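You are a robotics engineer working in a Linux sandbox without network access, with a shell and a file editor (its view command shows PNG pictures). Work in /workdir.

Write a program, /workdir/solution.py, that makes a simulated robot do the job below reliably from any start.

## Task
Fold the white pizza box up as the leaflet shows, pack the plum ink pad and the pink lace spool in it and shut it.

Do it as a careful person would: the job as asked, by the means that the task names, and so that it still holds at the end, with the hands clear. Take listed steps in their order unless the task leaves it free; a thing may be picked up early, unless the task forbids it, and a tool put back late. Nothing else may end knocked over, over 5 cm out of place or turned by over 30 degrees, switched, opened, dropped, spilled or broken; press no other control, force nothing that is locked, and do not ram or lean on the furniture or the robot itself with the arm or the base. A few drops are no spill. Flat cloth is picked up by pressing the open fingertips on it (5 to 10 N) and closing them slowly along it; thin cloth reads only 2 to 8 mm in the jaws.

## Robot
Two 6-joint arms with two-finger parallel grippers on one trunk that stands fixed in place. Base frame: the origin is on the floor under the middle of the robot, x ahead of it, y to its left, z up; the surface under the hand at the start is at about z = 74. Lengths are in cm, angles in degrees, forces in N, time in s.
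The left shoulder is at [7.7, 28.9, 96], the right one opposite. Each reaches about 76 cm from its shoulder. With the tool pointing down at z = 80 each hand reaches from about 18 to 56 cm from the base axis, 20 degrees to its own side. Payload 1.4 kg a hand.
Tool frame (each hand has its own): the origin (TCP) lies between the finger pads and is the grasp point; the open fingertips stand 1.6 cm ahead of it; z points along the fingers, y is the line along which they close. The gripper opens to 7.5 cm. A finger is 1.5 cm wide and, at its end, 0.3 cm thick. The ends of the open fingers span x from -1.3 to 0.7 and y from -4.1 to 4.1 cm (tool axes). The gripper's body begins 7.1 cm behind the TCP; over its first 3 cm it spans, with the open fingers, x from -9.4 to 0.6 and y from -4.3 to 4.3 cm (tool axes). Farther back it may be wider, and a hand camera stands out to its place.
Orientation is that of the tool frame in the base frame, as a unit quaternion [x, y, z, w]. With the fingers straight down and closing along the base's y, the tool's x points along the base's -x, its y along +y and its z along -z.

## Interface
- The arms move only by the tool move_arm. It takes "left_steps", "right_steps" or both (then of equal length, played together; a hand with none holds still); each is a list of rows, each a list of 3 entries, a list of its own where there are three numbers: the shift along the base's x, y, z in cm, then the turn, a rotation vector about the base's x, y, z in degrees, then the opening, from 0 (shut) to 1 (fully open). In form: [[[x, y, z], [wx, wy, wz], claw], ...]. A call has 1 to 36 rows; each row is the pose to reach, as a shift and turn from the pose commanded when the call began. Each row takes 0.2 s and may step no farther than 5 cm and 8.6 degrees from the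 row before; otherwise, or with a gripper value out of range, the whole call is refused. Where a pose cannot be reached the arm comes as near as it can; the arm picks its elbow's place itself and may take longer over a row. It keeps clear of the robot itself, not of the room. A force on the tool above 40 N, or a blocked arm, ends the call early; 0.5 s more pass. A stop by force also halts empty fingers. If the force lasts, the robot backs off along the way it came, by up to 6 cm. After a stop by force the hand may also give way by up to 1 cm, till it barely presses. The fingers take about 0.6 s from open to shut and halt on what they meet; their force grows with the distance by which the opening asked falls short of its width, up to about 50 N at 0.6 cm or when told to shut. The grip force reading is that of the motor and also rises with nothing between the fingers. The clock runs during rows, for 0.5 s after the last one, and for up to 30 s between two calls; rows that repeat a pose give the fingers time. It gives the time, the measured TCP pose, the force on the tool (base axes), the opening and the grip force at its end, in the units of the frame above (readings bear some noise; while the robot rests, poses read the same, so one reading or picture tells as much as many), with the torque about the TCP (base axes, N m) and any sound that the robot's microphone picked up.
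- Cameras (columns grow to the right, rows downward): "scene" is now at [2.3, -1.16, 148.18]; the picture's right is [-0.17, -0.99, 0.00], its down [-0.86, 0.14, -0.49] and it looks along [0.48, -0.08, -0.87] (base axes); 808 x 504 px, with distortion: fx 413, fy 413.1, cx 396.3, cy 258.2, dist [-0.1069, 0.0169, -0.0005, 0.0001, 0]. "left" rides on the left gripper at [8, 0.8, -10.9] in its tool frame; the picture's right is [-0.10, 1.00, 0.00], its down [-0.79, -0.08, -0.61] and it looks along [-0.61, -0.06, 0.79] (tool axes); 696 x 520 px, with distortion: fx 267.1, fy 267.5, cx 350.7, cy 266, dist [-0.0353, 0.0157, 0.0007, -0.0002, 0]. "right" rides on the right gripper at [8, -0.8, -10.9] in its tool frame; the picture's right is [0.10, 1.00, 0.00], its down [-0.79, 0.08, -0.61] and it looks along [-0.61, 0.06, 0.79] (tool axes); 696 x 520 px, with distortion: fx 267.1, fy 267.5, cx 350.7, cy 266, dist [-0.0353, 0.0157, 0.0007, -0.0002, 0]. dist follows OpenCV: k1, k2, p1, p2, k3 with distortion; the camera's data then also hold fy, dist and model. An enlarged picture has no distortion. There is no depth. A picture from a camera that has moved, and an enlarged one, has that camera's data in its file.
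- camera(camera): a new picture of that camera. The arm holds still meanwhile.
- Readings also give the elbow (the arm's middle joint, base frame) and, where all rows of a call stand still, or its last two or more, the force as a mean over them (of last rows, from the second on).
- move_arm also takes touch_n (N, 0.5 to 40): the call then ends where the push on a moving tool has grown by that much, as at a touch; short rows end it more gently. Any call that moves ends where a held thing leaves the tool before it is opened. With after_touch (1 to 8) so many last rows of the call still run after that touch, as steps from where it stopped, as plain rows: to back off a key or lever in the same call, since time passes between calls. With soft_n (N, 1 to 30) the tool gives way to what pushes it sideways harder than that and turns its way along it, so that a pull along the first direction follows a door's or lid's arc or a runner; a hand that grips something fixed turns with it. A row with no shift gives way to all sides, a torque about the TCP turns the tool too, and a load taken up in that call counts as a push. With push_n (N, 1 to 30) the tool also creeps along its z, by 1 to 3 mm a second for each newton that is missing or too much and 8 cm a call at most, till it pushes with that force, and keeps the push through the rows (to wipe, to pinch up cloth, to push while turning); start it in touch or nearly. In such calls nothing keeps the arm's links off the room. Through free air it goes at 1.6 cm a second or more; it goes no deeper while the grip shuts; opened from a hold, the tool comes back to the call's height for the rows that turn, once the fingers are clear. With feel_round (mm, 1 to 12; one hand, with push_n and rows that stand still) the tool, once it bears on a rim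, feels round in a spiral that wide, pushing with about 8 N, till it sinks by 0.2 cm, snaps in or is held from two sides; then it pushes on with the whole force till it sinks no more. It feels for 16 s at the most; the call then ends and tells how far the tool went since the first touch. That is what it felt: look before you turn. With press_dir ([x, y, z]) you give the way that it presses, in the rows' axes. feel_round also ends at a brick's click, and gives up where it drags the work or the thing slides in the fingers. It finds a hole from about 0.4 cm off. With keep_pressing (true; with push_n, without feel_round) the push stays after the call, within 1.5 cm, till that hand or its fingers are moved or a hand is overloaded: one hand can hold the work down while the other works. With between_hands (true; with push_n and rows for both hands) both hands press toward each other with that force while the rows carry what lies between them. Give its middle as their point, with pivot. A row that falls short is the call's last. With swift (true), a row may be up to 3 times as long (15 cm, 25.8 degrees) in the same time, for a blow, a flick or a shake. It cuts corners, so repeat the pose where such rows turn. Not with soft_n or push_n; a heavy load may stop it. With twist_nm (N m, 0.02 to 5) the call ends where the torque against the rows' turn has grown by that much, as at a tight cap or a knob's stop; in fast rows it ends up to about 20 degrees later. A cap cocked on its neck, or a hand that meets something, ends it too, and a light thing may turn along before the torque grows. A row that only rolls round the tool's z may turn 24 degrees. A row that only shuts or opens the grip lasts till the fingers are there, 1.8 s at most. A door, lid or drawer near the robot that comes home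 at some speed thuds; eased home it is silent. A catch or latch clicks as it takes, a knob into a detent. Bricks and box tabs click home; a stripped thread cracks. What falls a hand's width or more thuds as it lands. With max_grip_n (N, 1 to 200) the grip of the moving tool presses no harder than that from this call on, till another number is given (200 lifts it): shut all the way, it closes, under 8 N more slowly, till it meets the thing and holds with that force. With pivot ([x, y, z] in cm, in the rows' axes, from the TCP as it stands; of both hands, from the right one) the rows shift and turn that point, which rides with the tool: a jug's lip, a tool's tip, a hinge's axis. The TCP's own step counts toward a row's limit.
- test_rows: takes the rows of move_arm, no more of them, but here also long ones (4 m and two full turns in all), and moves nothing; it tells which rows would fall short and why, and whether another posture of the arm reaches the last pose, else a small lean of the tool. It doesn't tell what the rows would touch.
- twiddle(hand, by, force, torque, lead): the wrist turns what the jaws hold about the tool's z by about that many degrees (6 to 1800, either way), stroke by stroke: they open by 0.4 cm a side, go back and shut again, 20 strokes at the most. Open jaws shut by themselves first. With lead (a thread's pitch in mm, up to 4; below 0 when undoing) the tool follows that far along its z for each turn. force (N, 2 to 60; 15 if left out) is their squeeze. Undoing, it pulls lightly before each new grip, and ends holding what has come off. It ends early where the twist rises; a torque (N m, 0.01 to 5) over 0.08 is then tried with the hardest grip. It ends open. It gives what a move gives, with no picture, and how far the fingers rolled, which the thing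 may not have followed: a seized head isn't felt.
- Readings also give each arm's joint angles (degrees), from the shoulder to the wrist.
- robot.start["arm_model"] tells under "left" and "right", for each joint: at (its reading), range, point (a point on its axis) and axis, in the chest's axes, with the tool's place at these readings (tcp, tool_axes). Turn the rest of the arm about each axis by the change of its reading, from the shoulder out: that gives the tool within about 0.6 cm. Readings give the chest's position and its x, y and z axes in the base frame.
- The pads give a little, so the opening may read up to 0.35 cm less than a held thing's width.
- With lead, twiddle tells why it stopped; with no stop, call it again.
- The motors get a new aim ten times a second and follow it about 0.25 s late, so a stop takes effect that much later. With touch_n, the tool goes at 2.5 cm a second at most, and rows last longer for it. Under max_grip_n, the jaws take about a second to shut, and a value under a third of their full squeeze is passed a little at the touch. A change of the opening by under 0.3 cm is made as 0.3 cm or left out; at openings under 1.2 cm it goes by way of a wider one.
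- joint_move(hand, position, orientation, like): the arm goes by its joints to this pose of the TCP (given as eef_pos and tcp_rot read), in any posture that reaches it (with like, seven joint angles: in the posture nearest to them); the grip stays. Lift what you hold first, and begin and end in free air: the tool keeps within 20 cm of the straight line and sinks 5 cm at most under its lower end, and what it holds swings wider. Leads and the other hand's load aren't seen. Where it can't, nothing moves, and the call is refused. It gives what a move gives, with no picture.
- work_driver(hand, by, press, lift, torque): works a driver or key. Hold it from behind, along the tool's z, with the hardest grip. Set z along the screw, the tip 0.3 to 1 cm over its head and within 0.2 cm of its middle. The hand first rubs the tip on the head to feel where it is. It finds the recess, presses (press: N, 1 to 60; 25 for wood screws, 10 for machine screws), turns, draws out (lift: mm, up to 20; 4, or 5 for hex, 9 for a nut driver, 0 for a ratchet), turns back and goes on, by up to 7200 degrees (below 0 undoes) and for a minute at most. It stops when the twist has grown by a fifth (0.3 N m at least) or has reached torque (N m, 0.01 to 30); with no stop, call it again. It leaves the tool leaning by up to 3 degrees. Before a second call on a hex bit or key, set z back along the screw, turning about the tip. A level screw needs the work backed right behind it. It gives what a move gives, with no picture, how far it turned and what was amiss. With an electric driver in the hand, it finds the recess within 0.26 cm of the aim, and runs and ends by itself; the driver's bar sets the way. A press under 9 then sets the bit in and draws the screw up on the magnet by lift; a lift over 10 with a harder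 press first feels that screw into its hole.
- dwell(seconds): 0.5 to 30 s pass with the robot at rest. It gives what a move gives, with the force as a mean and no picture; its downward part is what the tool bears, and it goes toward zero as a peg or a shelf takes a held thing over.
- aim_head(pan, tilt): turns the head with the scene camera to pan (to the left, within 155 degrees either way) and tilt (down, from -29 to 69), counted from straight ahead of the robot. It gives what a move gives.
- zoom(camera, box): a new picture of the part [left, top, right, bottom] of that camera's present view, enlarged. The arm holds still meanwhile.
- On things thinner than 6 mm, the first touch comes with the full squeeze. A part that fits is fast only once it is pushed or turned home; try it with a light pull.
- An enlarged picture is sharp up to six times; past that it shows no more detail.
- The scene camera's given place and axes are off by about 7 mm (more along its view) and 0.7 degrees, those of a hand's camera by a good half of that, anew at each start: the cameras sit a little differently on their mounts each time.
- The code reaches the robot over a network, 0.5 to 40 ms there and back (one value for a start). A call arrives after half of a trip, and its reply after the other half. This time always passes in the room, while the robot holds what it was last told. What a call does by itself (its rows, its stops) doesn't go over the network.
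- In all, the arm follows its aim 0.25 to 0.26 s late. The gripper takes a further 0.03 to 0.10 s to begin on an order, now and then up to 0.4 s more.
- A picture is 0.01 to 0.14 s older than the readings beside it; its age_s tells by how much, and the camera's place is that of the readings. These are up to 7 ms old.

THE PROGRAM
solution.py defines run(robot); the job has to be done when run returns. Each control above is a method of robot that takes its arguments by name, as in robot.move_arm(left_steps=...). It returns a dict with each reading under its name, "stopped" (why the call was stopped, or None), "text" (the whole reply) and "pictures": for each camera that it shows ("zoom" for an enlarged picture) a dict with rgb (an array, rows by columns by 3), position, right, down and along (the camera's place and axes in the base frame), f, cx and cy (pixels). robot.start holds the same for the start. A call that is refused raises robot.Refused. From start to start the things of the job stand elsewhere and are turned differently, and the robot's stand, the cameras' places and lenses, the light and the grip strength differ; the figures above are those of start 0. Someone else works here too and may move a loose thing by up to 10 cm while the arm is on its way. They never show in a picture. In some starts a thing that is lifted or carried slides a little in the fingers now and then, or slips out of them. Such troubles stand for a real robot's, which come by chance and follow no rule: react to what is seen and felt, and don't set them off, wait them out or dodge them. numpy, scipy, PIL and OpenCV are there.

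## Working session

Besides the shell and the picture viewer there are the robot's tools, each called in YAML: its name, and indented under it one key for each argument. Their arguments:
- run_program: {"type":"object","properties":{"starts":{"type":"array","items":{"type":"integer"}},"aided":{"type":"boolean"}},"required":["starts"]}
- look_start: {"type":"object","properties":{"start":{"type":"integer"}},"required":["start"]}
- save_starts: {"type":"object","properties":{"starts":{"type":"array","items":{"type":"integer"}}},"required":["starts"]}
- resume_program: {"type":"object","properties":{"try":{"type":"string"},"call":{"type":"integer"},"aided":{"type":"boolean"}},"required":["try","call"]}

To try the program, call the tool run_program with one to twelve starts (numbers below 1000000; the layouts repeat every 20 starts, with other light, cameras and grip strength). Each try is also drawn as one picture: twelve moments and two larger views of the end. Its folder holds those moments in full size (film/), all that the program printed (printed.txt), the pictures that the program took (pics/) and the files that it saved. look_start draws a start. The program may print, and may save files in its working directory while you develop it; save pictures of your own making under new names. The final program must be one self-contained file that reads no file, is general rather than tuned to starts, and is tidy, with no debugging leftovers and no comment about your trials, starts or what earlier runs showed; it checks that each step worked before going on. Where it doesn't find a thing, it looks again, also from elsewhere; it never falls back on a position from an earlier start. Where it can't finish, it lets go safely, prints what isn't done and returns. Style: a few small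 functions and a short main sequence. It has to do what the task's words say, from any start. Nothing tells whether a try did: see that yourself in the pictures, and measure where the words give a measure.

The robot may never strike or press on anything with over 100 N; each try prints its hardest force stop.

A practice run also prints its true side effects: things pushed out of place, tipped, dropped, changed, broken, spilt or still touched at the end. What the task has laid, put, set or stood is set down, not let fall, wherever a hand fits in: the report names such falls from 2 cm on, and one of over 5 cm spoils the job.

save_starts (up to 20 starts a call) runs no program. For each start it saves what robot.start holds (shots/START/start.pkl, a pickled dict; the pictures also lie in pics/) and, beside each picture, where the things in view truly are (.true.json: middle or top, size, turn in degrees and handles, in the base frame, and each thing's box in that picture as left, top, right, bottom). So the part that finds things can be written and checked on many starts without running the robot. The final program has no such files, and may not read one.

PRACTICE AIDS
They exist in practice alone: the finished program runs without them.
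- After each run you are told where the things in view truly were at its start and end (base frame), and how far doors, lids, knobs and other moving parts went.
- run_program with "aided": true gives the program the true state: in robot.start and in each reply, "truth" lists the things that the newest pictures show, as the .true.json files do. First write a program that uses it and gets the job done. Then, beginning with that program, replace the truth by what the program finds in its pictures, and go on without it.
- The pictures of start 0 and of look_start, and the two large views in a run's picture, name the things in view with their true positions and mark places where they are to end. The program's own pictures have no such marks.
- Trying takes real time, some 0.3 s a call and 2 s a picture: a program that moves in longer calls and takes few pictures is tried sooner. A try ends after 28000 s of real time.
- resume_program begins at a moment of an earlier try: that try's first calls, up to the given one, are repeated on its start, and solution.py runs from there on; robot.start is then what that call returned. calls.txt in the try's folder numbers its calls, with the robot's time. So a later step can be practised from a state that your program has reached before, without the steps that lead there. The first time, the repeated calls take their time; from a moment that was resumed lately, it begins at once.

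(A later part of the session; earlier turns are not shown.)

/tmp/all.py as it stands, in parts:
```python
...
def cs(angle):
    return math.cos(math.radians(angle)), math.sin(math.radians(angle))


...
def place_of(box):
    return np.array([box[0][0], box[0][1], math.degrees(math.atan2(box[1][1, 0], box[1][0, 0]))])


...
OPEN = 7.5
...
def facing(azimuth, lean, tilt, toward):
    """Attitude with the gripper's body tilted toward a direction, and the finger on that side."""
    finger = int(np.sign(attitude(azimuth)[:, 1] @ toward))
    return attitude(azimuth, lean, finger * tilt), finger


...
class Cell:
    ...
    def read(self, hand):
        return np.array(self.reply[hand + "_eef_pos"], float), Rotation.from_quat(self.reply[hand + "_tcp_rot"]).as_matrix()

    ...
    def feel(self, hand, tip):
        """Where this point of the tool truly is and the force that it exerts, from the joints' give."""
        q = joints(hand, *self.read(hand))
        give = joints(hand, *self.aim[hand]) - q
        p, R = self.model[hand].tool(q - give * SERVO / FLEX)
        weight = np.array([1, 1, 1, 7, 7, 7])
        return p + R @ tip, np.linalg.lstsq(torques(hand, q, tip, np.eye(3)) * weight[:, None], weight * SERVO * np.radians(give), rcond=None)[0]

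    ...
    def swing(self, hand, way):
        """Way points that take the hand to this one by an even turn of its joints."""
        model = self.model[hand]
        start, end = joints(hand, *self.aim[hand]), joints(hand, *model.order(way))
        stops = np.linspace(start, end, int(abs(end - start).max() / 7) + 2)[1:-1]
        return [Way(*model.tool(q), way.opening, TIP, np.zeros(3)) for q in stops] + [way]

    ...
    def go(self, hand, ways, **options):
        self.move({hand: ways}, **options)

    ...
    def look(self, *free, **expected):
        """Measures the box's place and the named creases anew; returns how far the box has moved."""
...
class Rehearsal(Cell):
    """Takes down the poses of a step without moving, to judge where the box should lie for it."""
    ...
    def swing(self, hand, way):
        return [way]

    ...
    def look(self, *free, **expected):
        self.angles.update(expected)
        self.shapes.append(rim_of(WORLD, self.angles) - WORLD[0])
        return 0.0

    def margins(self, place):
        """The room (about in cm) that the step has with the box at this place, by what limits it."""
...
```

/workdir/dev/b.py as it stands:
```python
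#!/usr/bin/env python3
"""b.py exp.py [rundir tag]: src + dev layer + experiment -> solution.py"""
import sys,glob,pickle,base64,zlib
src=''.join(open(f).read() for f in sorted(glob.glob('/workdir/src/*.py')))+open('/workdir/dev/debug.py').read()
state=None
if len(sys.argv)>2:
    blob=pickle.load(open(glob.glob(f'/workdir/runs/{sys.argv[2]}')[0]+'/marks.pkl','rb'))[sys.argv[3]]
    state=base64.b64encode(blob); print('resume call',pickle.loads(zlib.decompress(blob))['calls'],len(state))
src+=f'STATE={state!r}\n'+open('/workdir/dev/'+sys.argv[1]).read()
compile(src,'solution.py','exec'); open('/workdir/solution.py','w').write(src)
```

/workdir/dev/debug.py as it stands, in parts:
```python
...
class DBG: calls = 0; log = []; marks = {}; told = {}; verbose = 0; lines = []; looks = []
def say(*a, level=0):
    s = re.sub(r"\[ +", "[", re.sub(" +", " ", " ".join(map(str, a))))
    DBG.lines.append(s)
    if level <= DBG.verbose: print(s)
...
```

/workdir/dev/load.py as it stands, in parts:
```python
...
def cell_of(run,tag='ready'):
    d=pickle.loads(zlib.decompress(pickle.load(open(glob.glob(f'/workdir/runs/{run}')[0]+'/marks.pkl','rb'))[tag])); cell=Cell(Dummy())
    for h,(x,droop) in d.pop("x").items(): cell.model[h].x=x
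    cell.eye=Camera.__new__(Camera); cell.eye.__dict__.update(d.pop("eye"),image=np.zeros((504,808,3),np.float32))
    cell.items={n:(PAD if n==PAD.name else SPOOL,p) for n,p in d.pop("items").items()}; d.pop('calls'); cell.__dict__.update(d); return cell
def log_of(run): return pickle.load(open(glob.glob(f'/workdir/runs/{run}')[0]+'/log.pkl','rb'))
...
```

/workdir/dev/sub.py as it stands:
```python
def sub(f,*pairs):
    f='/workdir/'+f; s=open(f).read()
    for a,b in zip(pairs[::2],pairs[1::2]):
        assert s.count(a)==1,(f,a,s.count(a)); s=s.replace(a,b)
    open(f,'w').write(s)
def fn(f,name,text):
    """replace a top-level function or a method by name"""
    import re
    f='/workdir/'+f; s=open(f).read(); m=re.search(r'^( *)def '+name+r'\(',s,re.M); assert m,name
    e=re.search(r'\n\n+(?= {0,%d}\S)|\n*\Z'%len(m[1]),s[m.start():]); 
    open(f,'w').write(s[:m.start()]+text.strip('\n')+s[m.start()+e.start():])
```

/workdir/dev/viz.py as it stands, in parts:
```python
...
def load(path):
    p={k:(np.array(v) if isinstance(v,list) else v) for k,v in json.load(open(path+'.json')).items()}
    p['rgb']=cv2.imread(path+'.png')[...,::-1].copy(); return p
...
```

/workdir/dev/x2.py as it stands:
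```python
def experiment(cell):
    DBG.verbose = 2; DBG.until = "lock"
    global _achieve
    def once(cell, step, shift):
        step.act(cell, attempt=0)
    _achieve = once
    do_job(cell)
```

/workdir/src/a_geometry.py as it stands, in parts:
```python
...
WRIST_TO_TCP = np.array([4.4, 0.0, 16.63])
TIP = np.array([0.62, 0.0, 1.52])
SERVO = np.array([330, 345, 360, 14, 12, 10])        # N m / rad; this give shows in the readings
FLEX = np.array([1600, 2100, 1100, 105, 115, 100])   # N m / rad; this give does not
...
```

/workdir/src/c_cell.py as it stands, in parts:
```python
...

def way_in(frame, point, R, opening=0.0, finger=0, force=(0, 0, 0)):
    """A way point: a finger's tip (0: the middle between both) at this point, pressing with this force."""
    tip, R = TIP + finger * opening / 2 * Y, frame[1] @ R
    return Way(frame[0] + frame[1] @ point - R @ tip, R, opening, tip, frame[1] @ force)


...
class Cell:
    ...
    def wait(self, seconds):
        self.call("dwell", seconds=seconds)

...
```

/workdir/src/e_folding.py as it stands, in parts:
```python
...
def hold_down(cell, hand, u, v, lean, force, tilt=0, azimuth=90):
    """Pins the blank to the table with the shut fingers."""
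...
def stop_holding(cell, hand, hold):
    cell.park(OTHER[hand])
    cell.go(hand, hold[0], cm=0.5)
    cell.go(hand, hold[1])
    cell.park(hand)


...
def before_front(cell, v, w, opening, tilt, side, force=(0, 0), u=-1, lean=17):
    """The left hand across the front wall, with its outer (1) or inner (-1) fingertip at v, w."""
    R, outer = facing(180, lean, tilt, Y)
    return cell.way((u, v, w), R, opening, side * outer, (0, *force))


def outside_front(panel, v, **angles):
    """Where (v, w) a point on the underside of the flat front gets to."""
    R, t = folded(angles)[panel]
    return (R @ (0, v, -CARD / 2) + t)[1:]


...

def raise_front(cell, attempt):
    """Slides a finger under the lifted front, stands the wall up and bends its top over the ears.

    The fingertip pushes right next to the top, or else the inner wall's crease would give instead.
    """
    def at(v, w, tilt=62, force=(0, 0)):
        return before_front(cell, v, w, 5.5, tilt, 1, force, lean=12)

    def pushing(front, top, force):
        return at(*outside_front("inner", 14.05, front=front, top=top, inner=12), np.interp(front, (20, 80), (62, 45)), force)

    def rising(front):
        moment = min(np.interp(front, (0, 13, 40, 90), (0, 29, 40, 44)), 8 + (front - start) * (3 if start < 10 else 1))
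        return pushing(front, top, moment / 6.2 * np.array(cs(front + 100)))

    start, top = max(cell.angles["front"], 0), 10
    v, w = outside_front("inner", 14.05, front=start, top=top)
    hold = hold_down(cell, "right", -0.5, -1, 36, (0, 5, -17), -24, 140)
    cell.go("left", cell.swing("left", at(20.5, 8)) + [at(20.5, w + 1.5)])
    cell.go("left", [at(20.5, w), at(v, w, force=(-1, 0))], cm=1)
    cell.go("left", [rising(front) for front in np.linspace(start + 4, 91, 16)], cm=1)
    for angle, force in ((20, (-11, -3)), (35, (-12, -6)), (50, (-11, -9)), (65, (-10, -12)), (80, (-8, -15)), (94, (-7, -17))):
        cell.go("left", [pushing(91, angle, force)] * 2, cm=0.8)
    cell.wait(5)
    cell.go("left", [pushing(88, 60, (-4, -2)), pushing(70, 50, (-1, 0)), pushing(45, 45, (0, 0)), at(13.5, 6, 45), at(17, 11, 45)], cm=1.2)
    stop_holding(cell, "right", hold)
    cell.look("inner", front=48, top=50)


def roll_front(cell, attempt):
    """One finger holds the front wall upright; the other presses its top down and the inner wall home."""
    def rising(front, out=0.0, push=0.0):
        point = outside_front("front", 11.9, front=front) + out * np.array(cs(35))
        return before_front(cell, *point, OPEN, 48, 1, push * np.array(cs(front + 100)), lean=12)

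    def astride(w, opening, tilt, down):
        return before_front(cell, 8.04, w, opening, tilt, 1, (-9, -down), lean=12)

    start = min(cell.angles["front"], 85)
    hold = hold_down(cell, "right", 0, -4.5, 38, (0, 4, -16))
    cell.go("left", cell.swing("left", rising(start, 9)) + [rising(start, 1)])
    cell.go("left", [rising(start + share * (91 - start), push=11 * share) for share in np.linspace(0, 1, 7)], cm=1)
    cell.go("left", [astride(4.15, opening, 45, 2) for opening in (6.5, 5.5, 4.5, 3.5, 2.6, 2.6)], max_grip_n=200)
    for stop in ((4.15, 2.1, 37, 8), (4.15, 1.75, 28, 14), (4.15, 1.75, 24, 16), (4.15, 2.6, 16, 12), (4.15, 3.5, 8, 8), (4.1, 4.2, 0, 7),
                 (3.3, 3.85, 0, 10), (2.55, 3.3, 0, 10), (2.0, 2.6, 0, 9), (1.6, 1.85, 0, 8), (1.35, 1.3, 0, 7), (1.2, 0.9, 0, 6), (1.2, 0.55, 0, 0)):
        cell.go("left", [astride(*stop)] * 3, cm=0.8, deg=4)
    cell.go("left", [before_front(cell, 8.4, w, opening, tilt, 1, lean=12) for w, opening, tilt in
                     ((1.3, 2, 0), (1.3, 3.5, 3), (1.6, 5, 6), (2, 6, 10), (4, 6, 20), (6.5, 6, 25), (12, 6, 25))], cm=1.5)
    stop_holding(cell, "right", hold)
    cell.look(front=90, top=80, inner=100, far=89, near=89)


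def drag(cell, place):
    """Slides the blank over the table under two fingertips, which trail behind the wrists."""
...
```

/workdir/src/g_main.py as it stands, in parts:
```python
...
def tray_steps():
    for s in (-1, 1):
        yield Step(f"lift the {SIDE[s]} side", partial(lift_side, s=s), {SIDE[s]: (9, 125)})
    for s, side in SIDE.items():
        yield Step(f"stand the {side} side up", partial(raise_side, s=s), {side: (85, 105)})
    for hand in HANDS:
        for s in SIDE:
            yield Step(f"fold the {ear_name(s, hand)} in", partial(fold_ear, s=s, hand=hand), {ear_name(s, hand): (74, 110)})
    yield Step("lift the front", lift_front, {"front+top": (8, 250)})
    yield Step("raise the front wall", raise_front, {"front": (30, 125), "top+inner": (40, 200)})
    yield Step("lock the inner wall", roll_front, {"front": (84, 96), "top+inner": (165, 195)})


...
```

View /tmp/a.png

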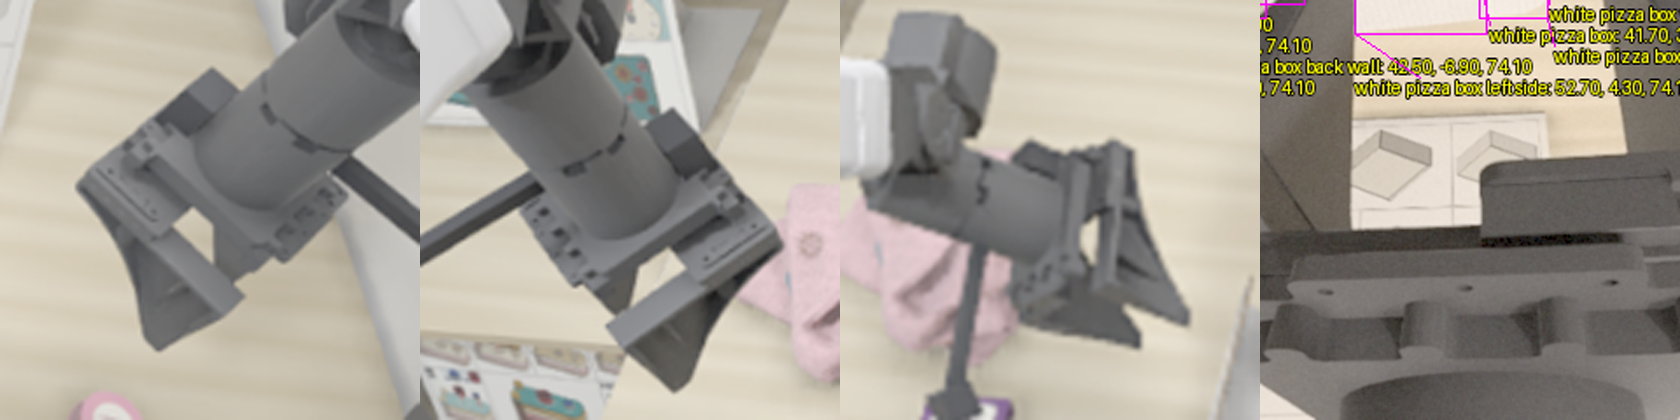

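```bash
cd /workdir && cat > dev/x3.py <<'E'
def roll_test(cell, attempt=0):
    def at(v, w, opening, tilt, force=(0, 0)):
        R, outer = facing(180, -25, tilt, Y)
        return cell.way((-4.5, v, w) + 1.6 * R[:, 0], R, opening, outer, (0, *force))
    def rising(front, out=0.0, push=0.0):
        return at(*outside_front("front", 11.9, front=front) + out * np.array(cs(35)), OPEN, 48, push * np.array(cs(front + 100)))
    def astride(w, opening, tilt, down, push=7):
        return at(8.04, w, opening, tilt, (-push, -down))
    def step(*a):
        way = astride(*a); cell.go("left", [way] * 3, cm=0.8, deg=5, max_grip_n=200)
        p, f = cell.feel("left", way.tip - 1.6 * X); say("   ", a, cell.box[1].T @ (p - cell.box[0]), cell.box[1].T @ f); return f[2]
    start = 39
    hold = hold_down(cell, "right", -3, -4.5, 36, (0, 4, -15), -24, 140)
    cell.go("left", cell.swing("left", rising(start, 9)) + [rising(start, 1)])
    cell.go("left", [rising(start + share * (90 - start), push=9 * share) for share in np.linspace(0, 1, 7)], cm=1)
    for a in ((4.2, 6, 35, 1), (4.2, 4.8, 20, 2), (4.2, 4.2, 8, 3), (4.0, 4.0, 0, 4), (3.4, 3.7, 0, 6), (2.9, 3.2, 0, 6)): step(*a)
    w = 2.9
    for _ in range(8):
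        w -= 0.3
        if step(w, 2.7, 0, 6) < -22: break
    for o in (2.2, 1.7, 1.3, 0.9): step(w - 0.1, o, 0, 6)
    cell.go("left", [at(8.4, w + dw, opening, tilt) for dw, opening, tilt in ((0.3, 2, 0), (0.4, 3.5, 3), (0.6, 5, 6), (1, 6, 10), (3, 6, 20), (5.5, 6, 25), (11, 6, 25))], cm=1.5)
    stop_holding(cell, "right", hold)
    cell.look(front=90, top=80, inner=100, far=89, near=89)
def experiment(cell):
    DBG.verbose = 2
    cell.angles.update(front=39, top=33, inner=35)
    roll_test(cell)
E
cat > /tmp/t8.py <<'E'
exec(open('/workdir/dev/load.py').read()); say=lambda *a:0
exec(open('/workdir/dev/x3.py').read())
c=cell_of('067_start22','raise the front wall'); c.feel=lambda *a:(np.zeros(3),np.zeros(3))
r=Rehearsal(c,roll_test)
for p in (place_of(c.box),(40,6,0),(44,6,0),(47,8,0),(33,0,0)): print(p,{k:round(float(v),1) for k,v in r.margins(np.array(p,float)).items()})
E
python3 /tmp/t8.py; python3 dev/b.py x3.py 067_start22 "raise the front wall"
```

```text
[36.32  2.8  -4.28] {'table': 23.0, 'things': 3.0, 'joints': 2.5, 'trunk': 2.3, 'arms': 3.9}
(40, 6, 0) {'table': 26.7, 'things': -1.0, 'joints': 1.2, 'trunk': 7.0, 'arms': 3.8}
(44, 6, 0) {'table': 30.7, 'things': -4.4, 'joints': -1.6, 'trunk': 11.0, 'arms': 3.7}
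(47, 8, 0) {'table': 33.7, 'things': -7.2, 'joints': -5.7, 'trunk': 13.9, 'arms': 3.7}
(33, 0, 0) {'table': 19.7, 'things': 6.7, 'joints': 3.5, 'trunk': 0.2, 'arms': 3.6}
resume call 365 74040
```

resume_program:
  try: "067_start22"
  call: 365
  aided: true

```text
start 22: the program ran to its end; ended at 778 s after 36 calls; force stops 0; side effects: none; picture: runs/068_start22/film.png
truly, at the start (base frame, cm): white pizza box middle [30.9, -10.5, 74.1], turned 155.0 degrees; plum ink pad middle [36.0, 17.7, 74.8], turned -82.0 degrees; white pizza box inside top [30.8, -10.7, 74.3], turned 155.0 degrees; pink lace spool middle [31.5, -50.4, 74.9], turned -100.0 degrees; white pizza box right front ear middle [25.3, 3.6, 74.1], turned to -0.0 degrees (shut 90.0, open 0.0); white pizza box left lid wing middle [31.4, -33.3, 74.1], turned to 0.0 degrees (shut 90.0, open 0.0); white pizza box front wall middle [35.2, -1.2, 74.1], turned to -0.0 degrees (shut 90.0, open 0.0); white pizza box wall top middle [36.4, 1.3, 74.1], turned to -0.0 degrees (shut 90.0, open 0.0); white pizza box right side middle [20.8, -5.9, 74.1], turned to 0.0 degrees (shut 90.0, open 0.0); white pizza box inner wall middle [37.5, 3.8, 74.1], turned to 0.0 degrees (shut 90.0, open 0.0); white pizza box lid middle [22.4, -28.8, 74.1], turned to -0.0 degrees (shut 90.0, open 0.0); white pizza box left back ear middle [36.5, -24.5, 74.1], turned to 0.0 degrees (shut 90.0, open 0.0); white pizza box lid flap middle [18.4, -37.3, 74.1], turned to 0.0 degrees (shut 90.0, open 0.0); white pizza box back wall middle [26.5, -19.9, 74.1], turned to -0.0 degrees (shut 90.0, open 0.0); white pizza box left front ear middle [45.3, -5.7, 74.1], turned to -0.0 degrees (shut 90.0,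 open 0.0); white pizza box right back ear middle [16.5, -15.2, 74.1], turned to 0.0 degrees (shut 90.0, open 0.0)
truly, at the end (base frame, cm): white pizza box middle [35.9, 2.4, 74.2], turned 176.0 degrees; plum ink pad middle [34.1, 34.5, 74.8], turned -89.0 degrees; white pizza box inside top [35.9, 2.2, 74.3], turned 176.0 degrees; pink lace spool middle [31.5, -50.4, 74.9], turned -100.0 degrees; white pizza box lid flap middle [34.0, -27.0, 74.2], turned to 0.1 degrees (shut 90.0, open 0.0); pink t-shirt middle [51.5, 40.7, 76.2], its own corners (two of the hem, then the upper outer ends) [[53.8, 35.6, 74.3], [50.9, 41.1, 74.2], [57.7, 43.9, 74.1], [40.0, 36.3, 74.1]], the middle of its top edge [48.0, 45.2, 74.2], 22% lying open; white pizza box wall top middle [36.6, 13.1, 78.3], turned to 49.9 degrees (shut 90.0, open 0.0); white pizza box lid middle [34.6, -17.7, 74.2], turned to -0.1 degrees (shut 90.0, open 0.0); white pizza box right lid wing middle [24.6, -17.4, 74.2], turned to 0.1 degrees (shut 90.0, open 0.0); white pizza box inner wall middle [36.5, 10.9, 79.6], turned to 52.4 degrees (shut 90.0, open 0.0); white pizza box left lid wing middle [44.6, -18.7, 74.2], turned to 0.2 degrees (shut 90.0, open 0.0); white pizza box front wall middle [36.5, 11.7, 76.1], turned to 52.3 degrees (shut 90.0, open 0.0); white pizza box right front ear middle [30.6, 10.5, 76.6], turned to 86.0 degrees (shut 90.0, open 0.0); white pizza box left front ear middle [42.2, 9.7, 76.6], turned to 86.2 degrees (shut 90.0, open 0.0); kit box leaflet middle [63.6, -23.6, 87.3], turned -78.0 degrees; white pizza box back wall middle [35.2, -7.9, 74.2], turned to 0.1 degrees (shut 90.0, open 0.0)
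truly, parts that move: white pizza box right front ear turns from 90 (shut) to 0 (open) degrees: -0 at the start, -0 to 95.9 on the way, 86 at the end; white pizza box left lid wing turns from 90 (shut) to 0 (open) degrees: 0 at the start, 0 to 0.2 on the way, 0.2 at the end; white pizza box front wall turns from 90 (shut) to 0 (open) degrees: -0 at the start, -0.9 to 90.7 on the way, 52.3 at the end; white pizza box wall top turns from 90 (shut) to 0 (open) degrees: -0 at the start, -0.1 to 90.8 on the way, 49.9 at the end; white pizza box right side turns from 90 (shut) to 0 (open) degrees: 0 at the start, 0 to 89.3 on the way, 88.2 at the end; white pizza box inner wall turns from 90 (shut) to 0 (open) degrees: 0 at the start, 0 to 92.7 on the way, 52.4 at the end; white pizza box lid turns from 90 (shut) to 0 (open) degrees: -0 at the start, -0.1 to -0 on the way, -0.1 at the end; white pizza box left back ear turns from 90 (shut) to 0 (open) degrees: 0 at the start, 0 to 83.9 on the way, 83.8 at the end
L[-4.84 6.39 4.46]|11 w2.5 R[-2.98 -5.55 1.34]|25 w0.0 [36.1 2.2 -4. 0. ] inner=86
 (2.6, 2.7, 0, 6) [-4.87 8.04 2.85] [0.78 -6.93 -6.83]
#382 step<roll_test L[-4.84 6.41 4.26]|13 w2.5 [36.1 2.2 -4. 0. ] inner=88
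 (2.3000000000000003, 2.7, 0, 6) [-4.85 8.06 2.68] [0.18 -7.04 -8.28]
#383 step<roll_test L[-4.86 6.39 3.87]|12 w2.5 [36.1 2.2 -4. 0. ] inner=91
 (2.0000000000000004, 2.7, 0, 6) [-4.85 8.02 2.28] [0.92 -7.03 -7.08]
#384 step<roll_test L[-4.86 6.37 3.68]|14 w2.5 [36.1 2.2 -4. 0. ]
 (1.7000000000000004, 2.7, 0, 6) [-4.85 7.99 2.11] [0.22 -7. -8.57]
#385 step<roll_test L[-4.88 6.38 3.64]|17 w2.5 [36.1 2.2 -4. 0. ]
 (1.4000000000000004, 2.7, 0, 6) [-4.87 8. 2.11] [-1.5 -7.03 -11.87]
#386 step<roll_test L[-4.9 6.38 3.57]|22 w2.5 [36.1 2.2 -4. 0. ]
 (1.1000000000000003, 2.7, 0, 6) [-4.88 7.99 2.07] [-2.97 -7.04 -14.82]
#387 step<roll_test L[-4.9 6.41 3.49]|25 w2.6 [36.1 2.2 -4. 0. ] far=87 top=65 inner=87
 (0.8000000000000003, 2.7, 0, 6) [-4.87 8.02 2.04] [-4.58 -7.16 -17.86]
#388 step<roll_test L[-4.91 6.42 3.41]|27 w2.6 [36.1 2.2 -4. 0. ] top=71 inner=81
 (0.5000000000000002, 2.7, 0, 6) [-4.87 8.03 1.99] [-6. -7.17 -20.66]
#389 step<roll_test L[-5.24 7.17 3.81]|5 w2.2 [35.9 2.4 -4. 0. ] far=89 near=89 ffe=90 nfe=90 front=88 top=80
#389 step<roll_test STOP stopped in row 3 (left hand): the held thing left the tool; the commanded pose is now the measured one []
#390 step<roll_test L[-5.12 6.77 3.17]|28 w2.3 R[-2.9 -5.42 1.37]|19 w0.0 [35.9 2.4 -4. 0. ] front=90 top=90 inner=67
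 (0.40000000000000024, 2.2, 0, 6) [-5.17 8.17 1.72] [-3.99 -7.44 -17.17]
#391 step<roll_test L[-5.09 7.04 3.18]|27 w2.0 [36. 2.4 -4. 0. ] front=89 inner=70
 (0.40000000000000024, 1.7, 0, 6) [-5.09 8.15 1.73] [-4.23 -7.62 -17.62]
#392 step<roll_test L[-5.06 7.15 3.18]|30 w1.9 [36. 2.4 -4. 0. ] inner=74
 (0.40000000000000024, 1.3, 0, 6) [-5.05 8.03 1.72] [-4.38 -7.51 -17.81]
#393 step<roll_test L[-5.06 7.23 3.18]|29 w1.9 [36. 2.4 -4. 0. ] top=87 inner=76
 (0.40000000000000024, 0.9, 0, 6) [-5.06 7.88 1.71] [-4.31 -7.32 -17.69]
#394 roll_test L[-4.35 6.16 13.63]|3 w6.0 [36. 2.4 -4. 0. ] ffe=86 nfe=86 front=52 top=50 inner=52
#395 park<stop_holding<roll_tes [36. 2.4 -4. 0. ]
#397 stop_holding<roll_test R[-3.16 -5.57 2.05]|3 w0.0 [35.9 2.4 -4. 0. ]
#398 stop_holding<roll_test R[-3.22 -5.65 9.84]|3 w0.0 [35.9 2.4 -4. 0. ]
#399 park<stop_holding<roll_tes [35.9 2.4 -4. 0. ]
#401 look [35.5 2.9 -3.6] [-0.4 0.5 0.4] fit 0.97 front=59/52 top=7/50 inner=92/52 far=88 near=88
calls 401 real 98s
```

```bash
cd /workdir && cut -c1-170 runs/068*/trace.txt | grep -v "hold_down\|stop_holding\|park" | sed 's/roll_test//' | head -60
```

```text
#367 look [36.3 2.8 -4.3] [-0.4 0.5 -0.3] fit 0.94
touch right -0.06
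#372  L[-4.69 10.86 7.14]|2 w7.5 [36.4 2.4 -4. 0. ]
#373  L[-4.56 6.66 8.37]|13 w7.5 [36.3 2.3 -4. 0. ] ffe=93 nfe=94 front=91
#374 step< L[-4.71 6.33 7.57]|8 w6.1 [36.2 2.2 -4. 0. ]
 (4.2, 6, 35, 1) [-4.56 7.9 4.34] [0.26 -6.66 -1.42]
#375 step< L[-4.66 6.07 6.81]|9 w4.8 [36.2 2.2 -4. 0. ] nfe=95 top=42 inner=42
 (4.2, 4.8, 20, 2) [-4.53 7.91 4.31] [-0.16 -6.85 -2.7 ]
#376 step< L[-4.65 5.83 6.33]|9 w4.3 [36.2 2.2 -4. 0. ] ffe=95 top=49 inner=48
 (4.2, 4.2, 8, 3) [-4.54 7.88 4.31] [-0.16 -6.63 -3.98]
#377 step< L[-4.69 5.65 6. ]|12 w4.0 [36.2 2.2 -4. 0. ] far=86 top=55 inner=53
 (4.0, 4.0, 0, 4) [-4.62 7.91 4.34] [-1.23 -6.6 -7.43]
#378 step< L[-4.69 5.81 5.31]|9 w3.8 [36.2 2.2 -4. 0. ] top=57 inner=62
 (3.4, 3.7, 0, 6) [-4.68 7.94 3.69] [-0.45 -6.67 -8.46]
#379 step< L[-4.7 6.07 4.96]|11 w3.2 [36.2 2.2 -4. 0. ] top=59 inner=70
 (2.9, 3.2, 0, 6) [-4.7 7.96 3.38] [-1.46 -6.77 -10.52]
#380 step< L[-5. 6.75 5.07]|2 w2.5 [36.1 2.3 -4. 0. ] ffe=93 nfe=93 inner=83
#380 step< STOP stopped in row 3 (left hand): the held thing left the tool; the commanded pose is now the measured one []
#381 step< L[-4.84 6.39 4.46]|11 w2.5 R[-2.98 -5.55 1.34]|25 w0.0 [36.1 2.2 -4. 0. ] inner=86
 (2.6, 2.7, 0, 6) [-4.87 8.04 2.85] [0.78 -6.93 -6.83]
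#382 step< L[-4.84 6.41 4.26]|13 w2.5 [36.1 2.2 -4. 0. ] inner=88
 (2.3000000000000003, 2.7, 0, 6) [-4.85 8.06 2.68] [0.18 -7.04 -8.28]
#383 step< L[-4.86 6.39 3.87]|12 w2.5 [36.1 2.2 -4. 0. ] inner=91
 (2.0000000000000004, 2.7, 0, 6) [-4.85 8.02 2.28] [0.92 -7.03 -7.08]
#384 step< L[-4.86 6.37 3.68]|14 w2.5 [36.1 2.2 -4. 0. ]
 (1.7000000000000004, 2.7, 0, 6) [-4.85 7.99 2.11] [0.22 -7. -8.57]
#385 step< L[-4.88 6.38 3.64]|17 w2.5 [36.1 2.2 -4. 0. ]
 (1.4000000000000004, 2.7, 0, 6) [-4.87 8. 2.11] [-1.5 -7.03 -11.87]
#386 step< L[-4.9 6.38 3.57]|22 w2.5 [36.1 2.2 -4. 0. ]
 (1.1000000000000003, 2.7, 0, 6) [-4.88 7.99 2.07] [-2.97 -7.04 -14.82]
#387 step< L[-4.9 6.41 3.49]|25 w2.6 [36.1 2.2 -4. 0. ] far=87 top=65 inner=87
 (0.8000000000000003, 2.7, 0, 6) [-4.87 8.02 2.04] [-4.58 -7.16 -17.86]
#388 step< L[-4.91 6.42 3.41]|27 w2.6 [36.1 2.2 -4. 0. ] top=71 inner=81
 (0.5000000000000002, 2.7, 0, 6) [-4.87 8.03 1.99] [-6. -7.17 -20.66]
#389 step< L[-5.24 7.17 3.81]|5 w2.2 [35.9 2.4 -4. 0. ] far=89 near=89 ffe=90 nfe=90 front=88 top=80
#389 step< STOP stopped in row 3 (left hand): the held thing left the tool; the commanded pose is now the measured one []
#390 step< L[-5.12 6.77 3.17]|28 w2.3 R[-2.9 -5.42 1.37]|19 w0.0 [35.9 2.4 -4. 0. ] front=90 top=90 inner=67
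 (0.40000000000000024, 2.2, 0, 6) [-5.17 8.17 1.72] [-3.99 -7.44 -17.17]
#391 step< L[-5.09 7.04 3.18]|27 w2.0 [36. 2.4 -4. 0. ] front=89 inner=70
 (0.40000000000000024, 1.7, 0, 6) [-5.09 8.15 1.73] [-4.23 -7.62 -17.62]
#392 step< L[-5.06 7.15 3.18]|30 w1.9 [36. 2.4 -4. 0. ] inner=74
 (0.40000000000000024, 1.3, 0, 6) [-5.05 8.03 1.72] [-4.38 -7.51 -17.81]
#393 step< L[-5.06 7.23 3.18]|29 w1.9 [36. 2.4 -4. 0. ] top=87 inner=76
 (0.40000000000000024, 0.9, 0, 6) [-5.06 7.88 1.71] [-4.31 -7.32 -17.69]
#394  L[-4.35 6.16 13.63]|3 w6.0 [36. 2.4 -4. 0. ] ffe=86 nfe=86 front=52 top=50 inner=52
#401 look [35.5 2.9 -3.6] [-0.4 0.5 0.4] fit 0.97 front=59/52 top=7/50 inner=92/52 far=88 near=88
calls 401 real 98s
```

```bash
cd /workdir && python3 - <<'E'
exec(open('/workdir/dev/load.py').read())
log,_=log_of('068_start22')
for n,ctl,wh,aim,r in log:
    if 386<=n<=393: print(n,r['left_width'],r['left_grip_force'],r['left_wrist_force'],r['left_moment'])
print([ (t['name'],{k:v for k,v in t.items() if k not in('name','box')}) for t in log[25][4]['truth'] if 'inner' in t['name'] or 'slot' in t['name'] or 'tab' in t['name']])
E
grep -n "click" -B6 -A3 runs/041*/printed.txt | cut -c1-220 | head -40
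```

```text
386 2.55 5.1 [-0.8, 9.2, 20.2] [0.15, -1.2, -0.04]
387 2.6 7.4 [-3.3, 9.2, 23.3] [0.17, -2.03, -0.12]
388 2.6 8.6 [-1.6, 7.4, 25.4] [0.28, -2.1, -0.23]
389 2.18 2.0 [-1.3, 0.1, 4.7] [0.0, -0.55, -0.07]
390 2.29 8.0 [-2.3, 8.6, 26.8] [0.31, -2.33, -0.32]
391 2.0 29.0 [-0.6, 4.5, 27.1] [0.14, -2.63, -0.55]
392 1.9 53.1 [-3.1, 5.1, 29.4] [-0.16, -3.43, -0.49]
393 1.87 50.7 [-1.3, 3.7, 29.1] [0.02, -2.96, -0.63]
[('white pizza box inner wall', {'centre': [36.4, 8.9, 76.7], 'handles': [[36.4, 8.4, 75.3]], 'moves': 'turns', 'axis': [1.0, -0.07, 0.0], 'pivot': [36.4, 9.7, 79.0], 'now': 70.5, 'shut_open': [90.0, 0.0]})]
1-STOPPED stopped in row 3 (left hand): the held thing left the tool; the commanded pose is now the measured one []
2-o=1.7 grip=0.5#107 L[-1.65 6.84 1.26] f[0. 0. 0.]|1 w1.7 box[-0.1 0.5 -0. ] -1 t0 far=89 near=89 fFe=90 nFe=90 fBe=82 nBe=83 front=90 top=78 inner=101
3-o=1.3 grip=0.0#108 L[-1.6 7.27 1.04] f[-0.1 -0. 1.2]|2 w1.3 box[-0.1 0.5 -0. ] -1 t0 
4:SOUND heard: click, click
5-o=0.9 grip=5.9#109 L[-1.57 7.6 1.04] f[-0.1 -0.4 1.1]|3 w0.9 box[-0.1 0.5 0.1] -1 t0 top=80
6-o=0.55 grip=38.5#110 L[-1.57 7.61 1.05] f[-0.1 -0.4 0.9]|2 w0.9 box[-0.1 0.5 0.1] -1 t0 
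7-t: 318.0
```

```bash
cd /workdir
cat > /tmp/e.py <<'E'
exec(open('/workdir/dev/sub.py').read())
f='src/e_folding.py'
sub('src/a_geometry.py','TIP = np.array([0.62, 0.0, 1.52])\n','''TIP = np.array([0.62, 0.0, 1.52])                    # a fingertip's corner on the camera's side
HEEL = np.array([-1.0, 0.0, 1.52])                   # its other corner
PALM = np.array([-9.4, 0.0, -6.0])                   # the edge of the plate that the fingers stand on
''')
sub('src/c_cell.py','finger=0, force=(0, 0, 0)):','finger=0, force=(0, 0, 0), part=TIP):','tip, R = TIP + finger','tip, R = part + finger')
fn(f,'raise_front','''
def raise_front(cell, attempt):
    """Slides a finger under the lifted front, stands the wall up and bends its top over the ears."""
    def at(v, w, tilt=62, force=(0, 0)):
        return before_front(cell, v, w, 5.5, tilt, 1, force, lean=12)

    def pushing(front, top, inner, force):
        return at(*outside_front("inner", 14.1, front=front, top=top, inner=inner), np.interp(front, (20, 80), (62, 45)), force)

    def rising(front):
        moment = np.interp(front, (0, 13, 40, 90), (0, 27, 38, 44))
        return pushing(front, 10, 25, moment / 6.2 * np.array(cs(front + np.interp(front, (20, 90), (100, 125)))))

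    hold = hold_down(cell, "right", -0.5, -1, 36, (0, 5, -17), -24, 140)
    cell.go("left", cell.swing("left", at(20.5, 8)) + [at(20.5, 1.7)])
    cell.go("left", [at(20.5, 0.2), at(14.1, 0.2, force=(-1, 0))], cm=1)
    cell.go("left", [rising(front) for front in np.linspace(4, 90, 16)], cm=1)
    cell.go("left", [pushing(90, top, 30, force) for top, force in zip(range(15, 76, 15), ((-8, -6), (-8, -9), (-6, -11), (-5, -11), (-4, -11)))], cm=0.4)
    cell.wait(4)
    cell.go("left", [pushing(88, 50, 25, (-4, -2)), pushing(70, 40, 20, (-1, 0)), pushing(40, 35, 20, (0, 0)), at(13.5, 6, 45), at(17, 11, 45)], cm=1.2)
    stop_holding(cell, "right", hold)
    cell.angles["top"] = 35
    cell.look(front=42, inner=30)
''')
fn(f,'roll_front','''
def roll_front(cell, attempt):
    """One finger holds the front wall upright, the palm presses its top flat and the other finger clicks the inner wall home."""
    def at(v, w, opening, tilt, force=(0, 0), u=-4.5, part=HEEL):
        R, outer = facing(180, -25, tilt, Y)
        return cell.way((u, v, w), R, opening, outer, (0, *force), part)

    def rising(front, out=0.0, push=0.0):
        return at(*outside_front("front", 11.9, front=front) + out * np.array(cs(35)), OPEN, 48, push * np.array(cs(front + 100)))

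    def pressing(w, opening, down):
        return [at(8.04, w, opening, 0, (-7, -down), 6.3, PALM)] * 3

    hold = hold_down(cell, "right", -3, -4.5, 36, (0, 4, -15), -24, 140)
    cell.go("left", cell.swing("left", rising(35, 9)) + [rising(35, 1)])
    cell.go("left", [rising(35 + 55 * share, push=9 * share) for share in np.linspace(0, 1, 7)], cm=1)
    folding = ((4.2, 6, 35, 1), (4.2, 4.8, 20, 2), (4.2, 4.2, 8, 3), (4.0, 4.0, 0, 4), (3.3, 3.7, 0, 7), (2.7, 3.3, 0, 8), (2.2, 3.0, 0, 8))
    cell.go("left", [at(8.04, w, opening, tilt, (-7, -down)) for w, opening, tilt, down in folding for _ in range(2)], cm=0.8, deg=5, max_grip_n=200)
    for stop in ((5.4, 3, 12), (5.2, 2.7, 17), (5.05, 2.4, 21 + 2 * attempt), (5.2, 2.4, 7), (5.25, 1.8, 5), (5.25, 1.3, 4), (5.25, 0.9, 4), (5.25, 0.55, 4)):
        cell.go("left", pressing(*stop), cm=0.6)
    cell.go("left", [at(8.4, *stop) for stop in ((2.1, 2, 0), (2.2, 3.5, 3), (2.4, 5, 6), (2.8, 6, 10), (4.5, 6, 20), (7, 6, 25), (12, 6, 25))], cm=1.5)
    stop_holding(cell, "right", hold)
    cell.look(front=90, top=80, inner=100, far=89, near=89)
''')
sub('src/g_main.py','{"front": (30, 125), "top+inner": (40, 200)}','{"front": (22, 125)}')
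E
python3 /tmp/e.py; python3 dev/b.py x2.py 067_start22 "lift the front"
```

```text
resume call 341 74024
```

resume_program:
  try: "067_start22"
  call: 341
  aided: true

```text
start 22: the program ran to its end; ended at 743 s after 32 calls; force stops 1, the hardest at 46 N; side effects: kit box is still touched; kit box roll is still touched; kit box inner is still touched; picture: runs/069_start22/film.png
truly, at the start (base frame, cm): white pizza box middle [30.9, -10.5, 74.1], turned 155.0 degrees; plum ink pad middle [36.0, 17.7, 74.8], turned -82.0 degrees; white pizza box inside top [30.8, -10.7, 74.3], turned 155.0 degrees; pink lace spool middle [31.5, -50.4, 74.9], turned -100.0 degrees; white pizza box right front ear middle [25.3, 3.6, 74.1], turned to -0.0 degrees (shut 90.0, open 0.0); white pizza box left lid wing middle [31.4, -33.3, 74.1], turned to 0.0 degrees (shut 90.0, open 0.0); white pizza box front wall middle [35.2, -1.2, 74.1], turned to -0.0 degrees (shut 90.0, open 0.0); white pizza box wall top middle [36.4, 1.3, 74.1], turned to -0.0 degrees (shut 90.0, open 0.0); white pizza box right side middle [20.8, -5.9, 74.1], turned to 0.0 degrees (shut 90.0, open 0.0); white pizza box inner wall middle [37.5, 3.8, 74.1], turned to 0.0 degrees (shut 90.0, open 0.0); white pizza box lid middle [22.4, -28.8, 74.1], turned to -0.0 degrees (shut 90.0, open 0.0); white pizza box left back ear middle [36.5, -24.5, 74.1], turned to 0.0 degrees (shut 90.0, open 0.0); white pizza box lid flap middle [18.4, -37.3, 74.1], turned to 0.0 degrees (shut 90.0, open 0.0); white pizza box back wall middle [26.5, -19.9, 74.1], turned to -0.0 degrees (shut 90.0, open 0.0); white pizza box left front ear middle [45.3, -5.7, 74.1], turned to -0.0 degrees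 (shut 90.0, open 0.0); white pizza box right back ear middle [16.5, -15.2, 74.1], turned to 0.0 degrees (shut 90.0, open 0.0)
truly, at the end (base frame, cm): white pizza box middle [35.6, 2.7, 74.2], turned 177.0 degrees; plum ink pad middle [34.1, 34.5, 74.8], turned -89.0 degrees; white pizza box inside top [35.6, 2.5, 74.3], turned 177.0 degrees; pink lace spool middle [31.5, -50.4, 74.9], turned -100.0 degrees; white pizza box right front ear middle [30.2, 10.7, 76.7], turned to 87.1 degrees (shut 90.0, open 0.0); white pizza box inner wall middle [36.0, 10.0, 79.1], turned to 91.8 degrees (shut 90.0, open 0.0); white pizza box wall top middle [36.2, 12.4, 79.0], turned to 25.0 degrees (shut 90.0, open 0.0); white pizza box right back ear middle [29.0, -5.0, 76.7], turned to 79.9 degrees (shut 90.0, open 0.0); white pizza box back wall middle [35.0, -7.6, 74.2], turned to 0.1 degrees (shut 90.0, open 0.0); white pizza box front wall middle [36.1, 11.5, 76.4], turned to 67.8 degrees (shut 90.0, open 0.0); white pizza box left back ear middle [41.3, -5.5, 76.7], turned to 83.8 degrees (shut 90.0, open 0.0); white pizza box right side middle [26.9, 3.2, 76.6], turned to 86.9 degrees (shut 90.0, open 0.0); white pizza box left front ear middle [41.9, 10.1, 76.7], turned to 87.2 degrees (shut 90.0, open 0.0); white pizza box left side middle [44.4, 2.2, 76.6], turned to 86.9 degrees (shut 90.0, open 0.0); white pizza box lid middle [34.5, -17.4, 74.2], turned to -0.1 degrees (shut 90.0, open 0.0); white pizza box right lid wing middle [24.4, -17.1, 74.2], turned to 0.1 degrees (shut 90.0, open 0.0)
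truly, parts that move: white pizza box right front ear turns from 90 (shut) to 0 (open) degrees: -0 at the start, -0 to 101.4 on the way, 87.1 at the end; white pizza box left lid wing turns from 90 (shut) to 0 (open) degrees: 0 at the start, 0 to 0.1 on the way, 0.1 at the end; white pizza box front wall turns from 90 (shut) to 0 (open) degrees: -0 at the start, -0.9 to 91.1 on the way, 67.8 at the end; white pizza box wall top turns from 90 (shut) to 0 (open) degrees: -0 at the start, -0.1 to 62.8 on the way, 25 at the end; white pizza box right side turns from 90 (shut) to 0 (open) degrees: 0 at the start, 0 to 88.3 on the way, 86.9 at the end; white pizza box inner wall turns from 90 (shut) to 0 (open) degrees: 0 at the start, 0 to 91.8 on the way, 91.8 at the end; white pizza box lid turns from 90 (shut) to 0 (open) degrees: -0 at the start, -0.1 to -0 on the way, -0.1 at the end; white pizza box left back ear turns from 90 (shut) to 0 (open) degrees: 0 at the start, 0 to 83.9 on the way, 83.8 at the end
49 touch<hold_down<raise_fron R[-0.12 -1.25 1.69]|12 w0.0 [36.9 2.6 -4. 0. ]
touch right -0.08
#350 hold_down<raise_front<once R[-0.42 -1.65 1.43]|9 w0.0 [36.8 2.5 -4. 0. ]
#351 raise_front<once L[-0.66 20.69 4.89]|3 w5.4 [36.8 2.5 -4. 0. ]
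#352 raise_front<once L[-0.71 14.21 3.47]|4 w5.4 [36.8 2.4 -4. 0. ] front=4 top=2 inner=20
#353 raise_front<once L[-0.98 6.6 9.52]|9 w5.4 [36.8 2.4 -4. 0. ] far=86 near=86 ffe=95 nfe=95 front=91 top=15 inner=35
#354 raise_front<once L[-0.96 5.69 8.2 ]|13 w5.3 [36.8 2.4 -4. 0. ] ffe=102 nfe=101 top=62
#356 raise_front<once L[-0.6 16.27 13.98]|3 w5.4 [36.8 2.4 -4. 0. ] ffe=84 nfe=84 front=52 top=34 inner=20
#357 park<stop_holding<raise_fr [36.8 2.4 -4. 0. ]
#358 stop_holding<raise_front<o R[-0.3 -1.74 2.42]|4 w0.0 [36.8 2.4 -4. 0. ]
#359 stop_holding<raise_front<o R[-0.43 -1.85 10.3 ]|3 w0.0 [36.8 2.4 -4. 0. ]
#360 park<stop_holding<raise_fr [36.8 2.4 -4. 0. ]
#361 look [36.2 2.9 -4. ] [-0.6 0.5 -0. ] fit 0.97 front=61/52 inner=140/20
== raise the front wall #341-361 at [36. 3. -4.] front=61/52
MARK raise the front wall 361
#362 hold_down<roll_front<once R[-2.88 -5.43 10.51]|3 w0.0 [36.8 2.4 -4. 0. ]
#363 look [36.2 2.9 -4.2] [-0.5 0.5 -0.2] fit 0.94
#364 hold_down<roll_front<once R[-2.74 -5.35 2.61]|3 w0.0 [36.7 2.4 -4. 0. ]
#365 touch<hold_down<roll_front R[-2.71 -5.3 1.96]|2 w0.0 [36.5 2.4 -4. 0. ] nbe=81
#366 touch<hold_down<roll_front R[-2.74 -5.24 1.77]|5 w0.0 [36.4 2.4 -4. 0. ]
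#367 touch<hold_down<roll_front R[-2.67 -5.15 1.73]|7 w0.0 [36.4 2.6 -4. 0. ]
touch right -0.06
#368 hold_down<roll_front<once R[-2.87 -5.38 1.48]|7 w0.0 [36.4 2.5 -4. 0. ]
#369 roll_front<once L[-4.74 10.99 6.96]|3 w7.5 [36.4 2.5 -4. 0. ]
#370 roll_front<once L[-4.74 6.67 8.28]|11 w7.5 [36.3 2.4 -4. 0. ] ffe=93 nfe=94 front=91
#371 roll_front<once L[-5.09 6.85 5.81]|34 w5.0 [36.2 2.3 -3. 0. ] ffe=87 nfe=87 front=69 top=24 inner=90
#372 roll_front<once L[-5.38 7.03 5.57]|37 w5.0 [36.2 2.3 -3. 0. ]
#373 roll_front<once L[-5.64 7.49 6.14]|7 w4.9 [35.6 2.7 -3. 0. ] inner=92
#373 roll_front<once STOP stopped in row 2 (left hand): the force on the tool passed its limit at 46 N (the readings are from after the []
Stopped: stopped in row 2 (left hand): the force on the tool passed i
== lock the inner wall #361-373 at [36. 3. -4.] front=61/68 top=35/25 inner=140/92
ENDED: stopped in row 2 (left hand): the force on the tool passed its limit at 46 N (the readings are from after the stop); the commanded pose is now the measured one
calls 373 real 105s
```

```bash
cd /workdir && cut -c1-170 runs/069*/trace.txt | grep -v "hold_down\|stop_holding\|park" | sed 's/<once//' | head -22
```

```text
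#343 look [36.2 2.5 -4.3] [-0.4 0.5 -0.3] fit 0.96
touch right -0.08
#351 raise_front L[-0.66 20.69 4.89]|3 w5.4 [36.8 2.5 -4. 0. ]
#352 raise_front L[-0.71 14.21 3.47]|4 w5.4 [36.8 2.4 -4. 0. ] front=4 top=2 inner=20
#353 raise_front L[-0.98 6.6 9.52]|9 w5.4 [36.8 2.4 -4. 0. ] far=86 near=86 ffe=95 nfe=95 front=91 top=15 inner=35
#354 raise_front L[-0.96 5.69 8.2 ]|13 w5.3 [36.8 2.4 -4. 0. ] ffe=102 nfe=101 top=62
#356 raise_front L[-0.6 16.27 13.98]|3 w5.4 [36.8 2.4 -4. 0. ] ffe=84 nfe=84 front=52 top=34 inner=20
#361 look [36.2 2.9 -4. ] [-0.6 0.5 -0. ] fit 0.97 front=61/52 inner=140/20
== raise the front wall #341-361 at [36. 3. -4.] front=61/52
MARK raise the front wall 361
#363 look [36.2 2.9 -4.2] [-0.5 0.5 -0.2] fit 0.94
touch right -0.06
#369 roll_front L[-4.74 10.99 6.96]|3 w7.5 [36.4 2.5 -4. 0. ]
#370 roll_front L[-4.74 6.67 8.28]|11 w7.5 [36.3 2.4 -4. 0. ] ffe=93 nfe=94 front=91
#371 roll_front L[-5.09 6.85 5.81]|34 w5.0 [36.2 2.3 -3. 0. ] ffe=87 nfe=87 front=69 top=24 inner=90
#372 roll_front L[-5.38 7.03 5.57]|37 w5.0 [36.2 2.3 -3. 0. ]
#373 roll_front L[-5.64 7.49 6.14]|7 w4.9 [35.6 2.7 -3. 0. ] inner=92
#373 roll_front STOP stopped in row 2 (left hand): the force on the tool passed its limit at 46 N (the readings are from after the []
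Stopped: stopped in row 2 (left hand): the force on the tool passed i
== lock the inner wall #361-373 at [36. 3. -4.] front=61/68 top=35/25 inner=140/92
ENDED: stopped in row 2 (left hand): the force on the tool passed its limit at 46 N (the readings are from after the stop); the commanded pose is now the measured one
calls 373 real 105s
```

```bash
cd /workdir && cat > /tmp/e.py <<'E'
exec(open('/workdir/dev/sub.py').read())
f='src/e_folding.py'
sub(f,'''    cell.angles["top"] = 35
    cell.look(front=42, inner=30)''','''    cell.angles.update(top=35, inner=25)
    cell.look(front=45)''',
'OPEN, 48, push','OPEN, 56, push','"right", -3, -4.5, 36','"right", -1.5, -3.5, 36',
'''    folding = ((4.2, 6, 35, 1), (4.2, 4.8, 20, 2), (4.2, 4.2, 8, 3), (4.0, 4.0, 0, 4), (3.3, 3.7, 0, 7), (2.7, 3.3, 0, 8), (2.2, 3.0, 0, 8))
    cell.go("left", [at(8.04, w, opening, tilt, (-7, -down)) for w, opening, tilt, down in folding for _ in range(2)], cm=0.8, deg=5, max_grip_n=200)
''','''    cell.go("left", [at(8.04, 4.2, opening, 56, (-8, -1)) for opening in (7, 6, 5, 4, 3.6, 3.6, 3.6)], max_grip_n=200)
    folding = ((4.2, 3.6, 35, 2), (4.2, 3.6, 15, 4), (4.0, 3.7, 0, 6), (3.3, 3.6, 0, 7), (2.7, 3.3, 0, 8), (2.2, 3.0, 0, 8))
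    cell.go("left", [at(8.04, w, opening, tilt, (-7, -down)) for w, opening, tilt, down in folding for _ in range(2)], cm=0.8, deg=5)
''')
E
python3 /tmp/e.py; python3 dev/b.py x2.py 069_start22 "raise the front wall"
```

```text
resume call 361 74044
```

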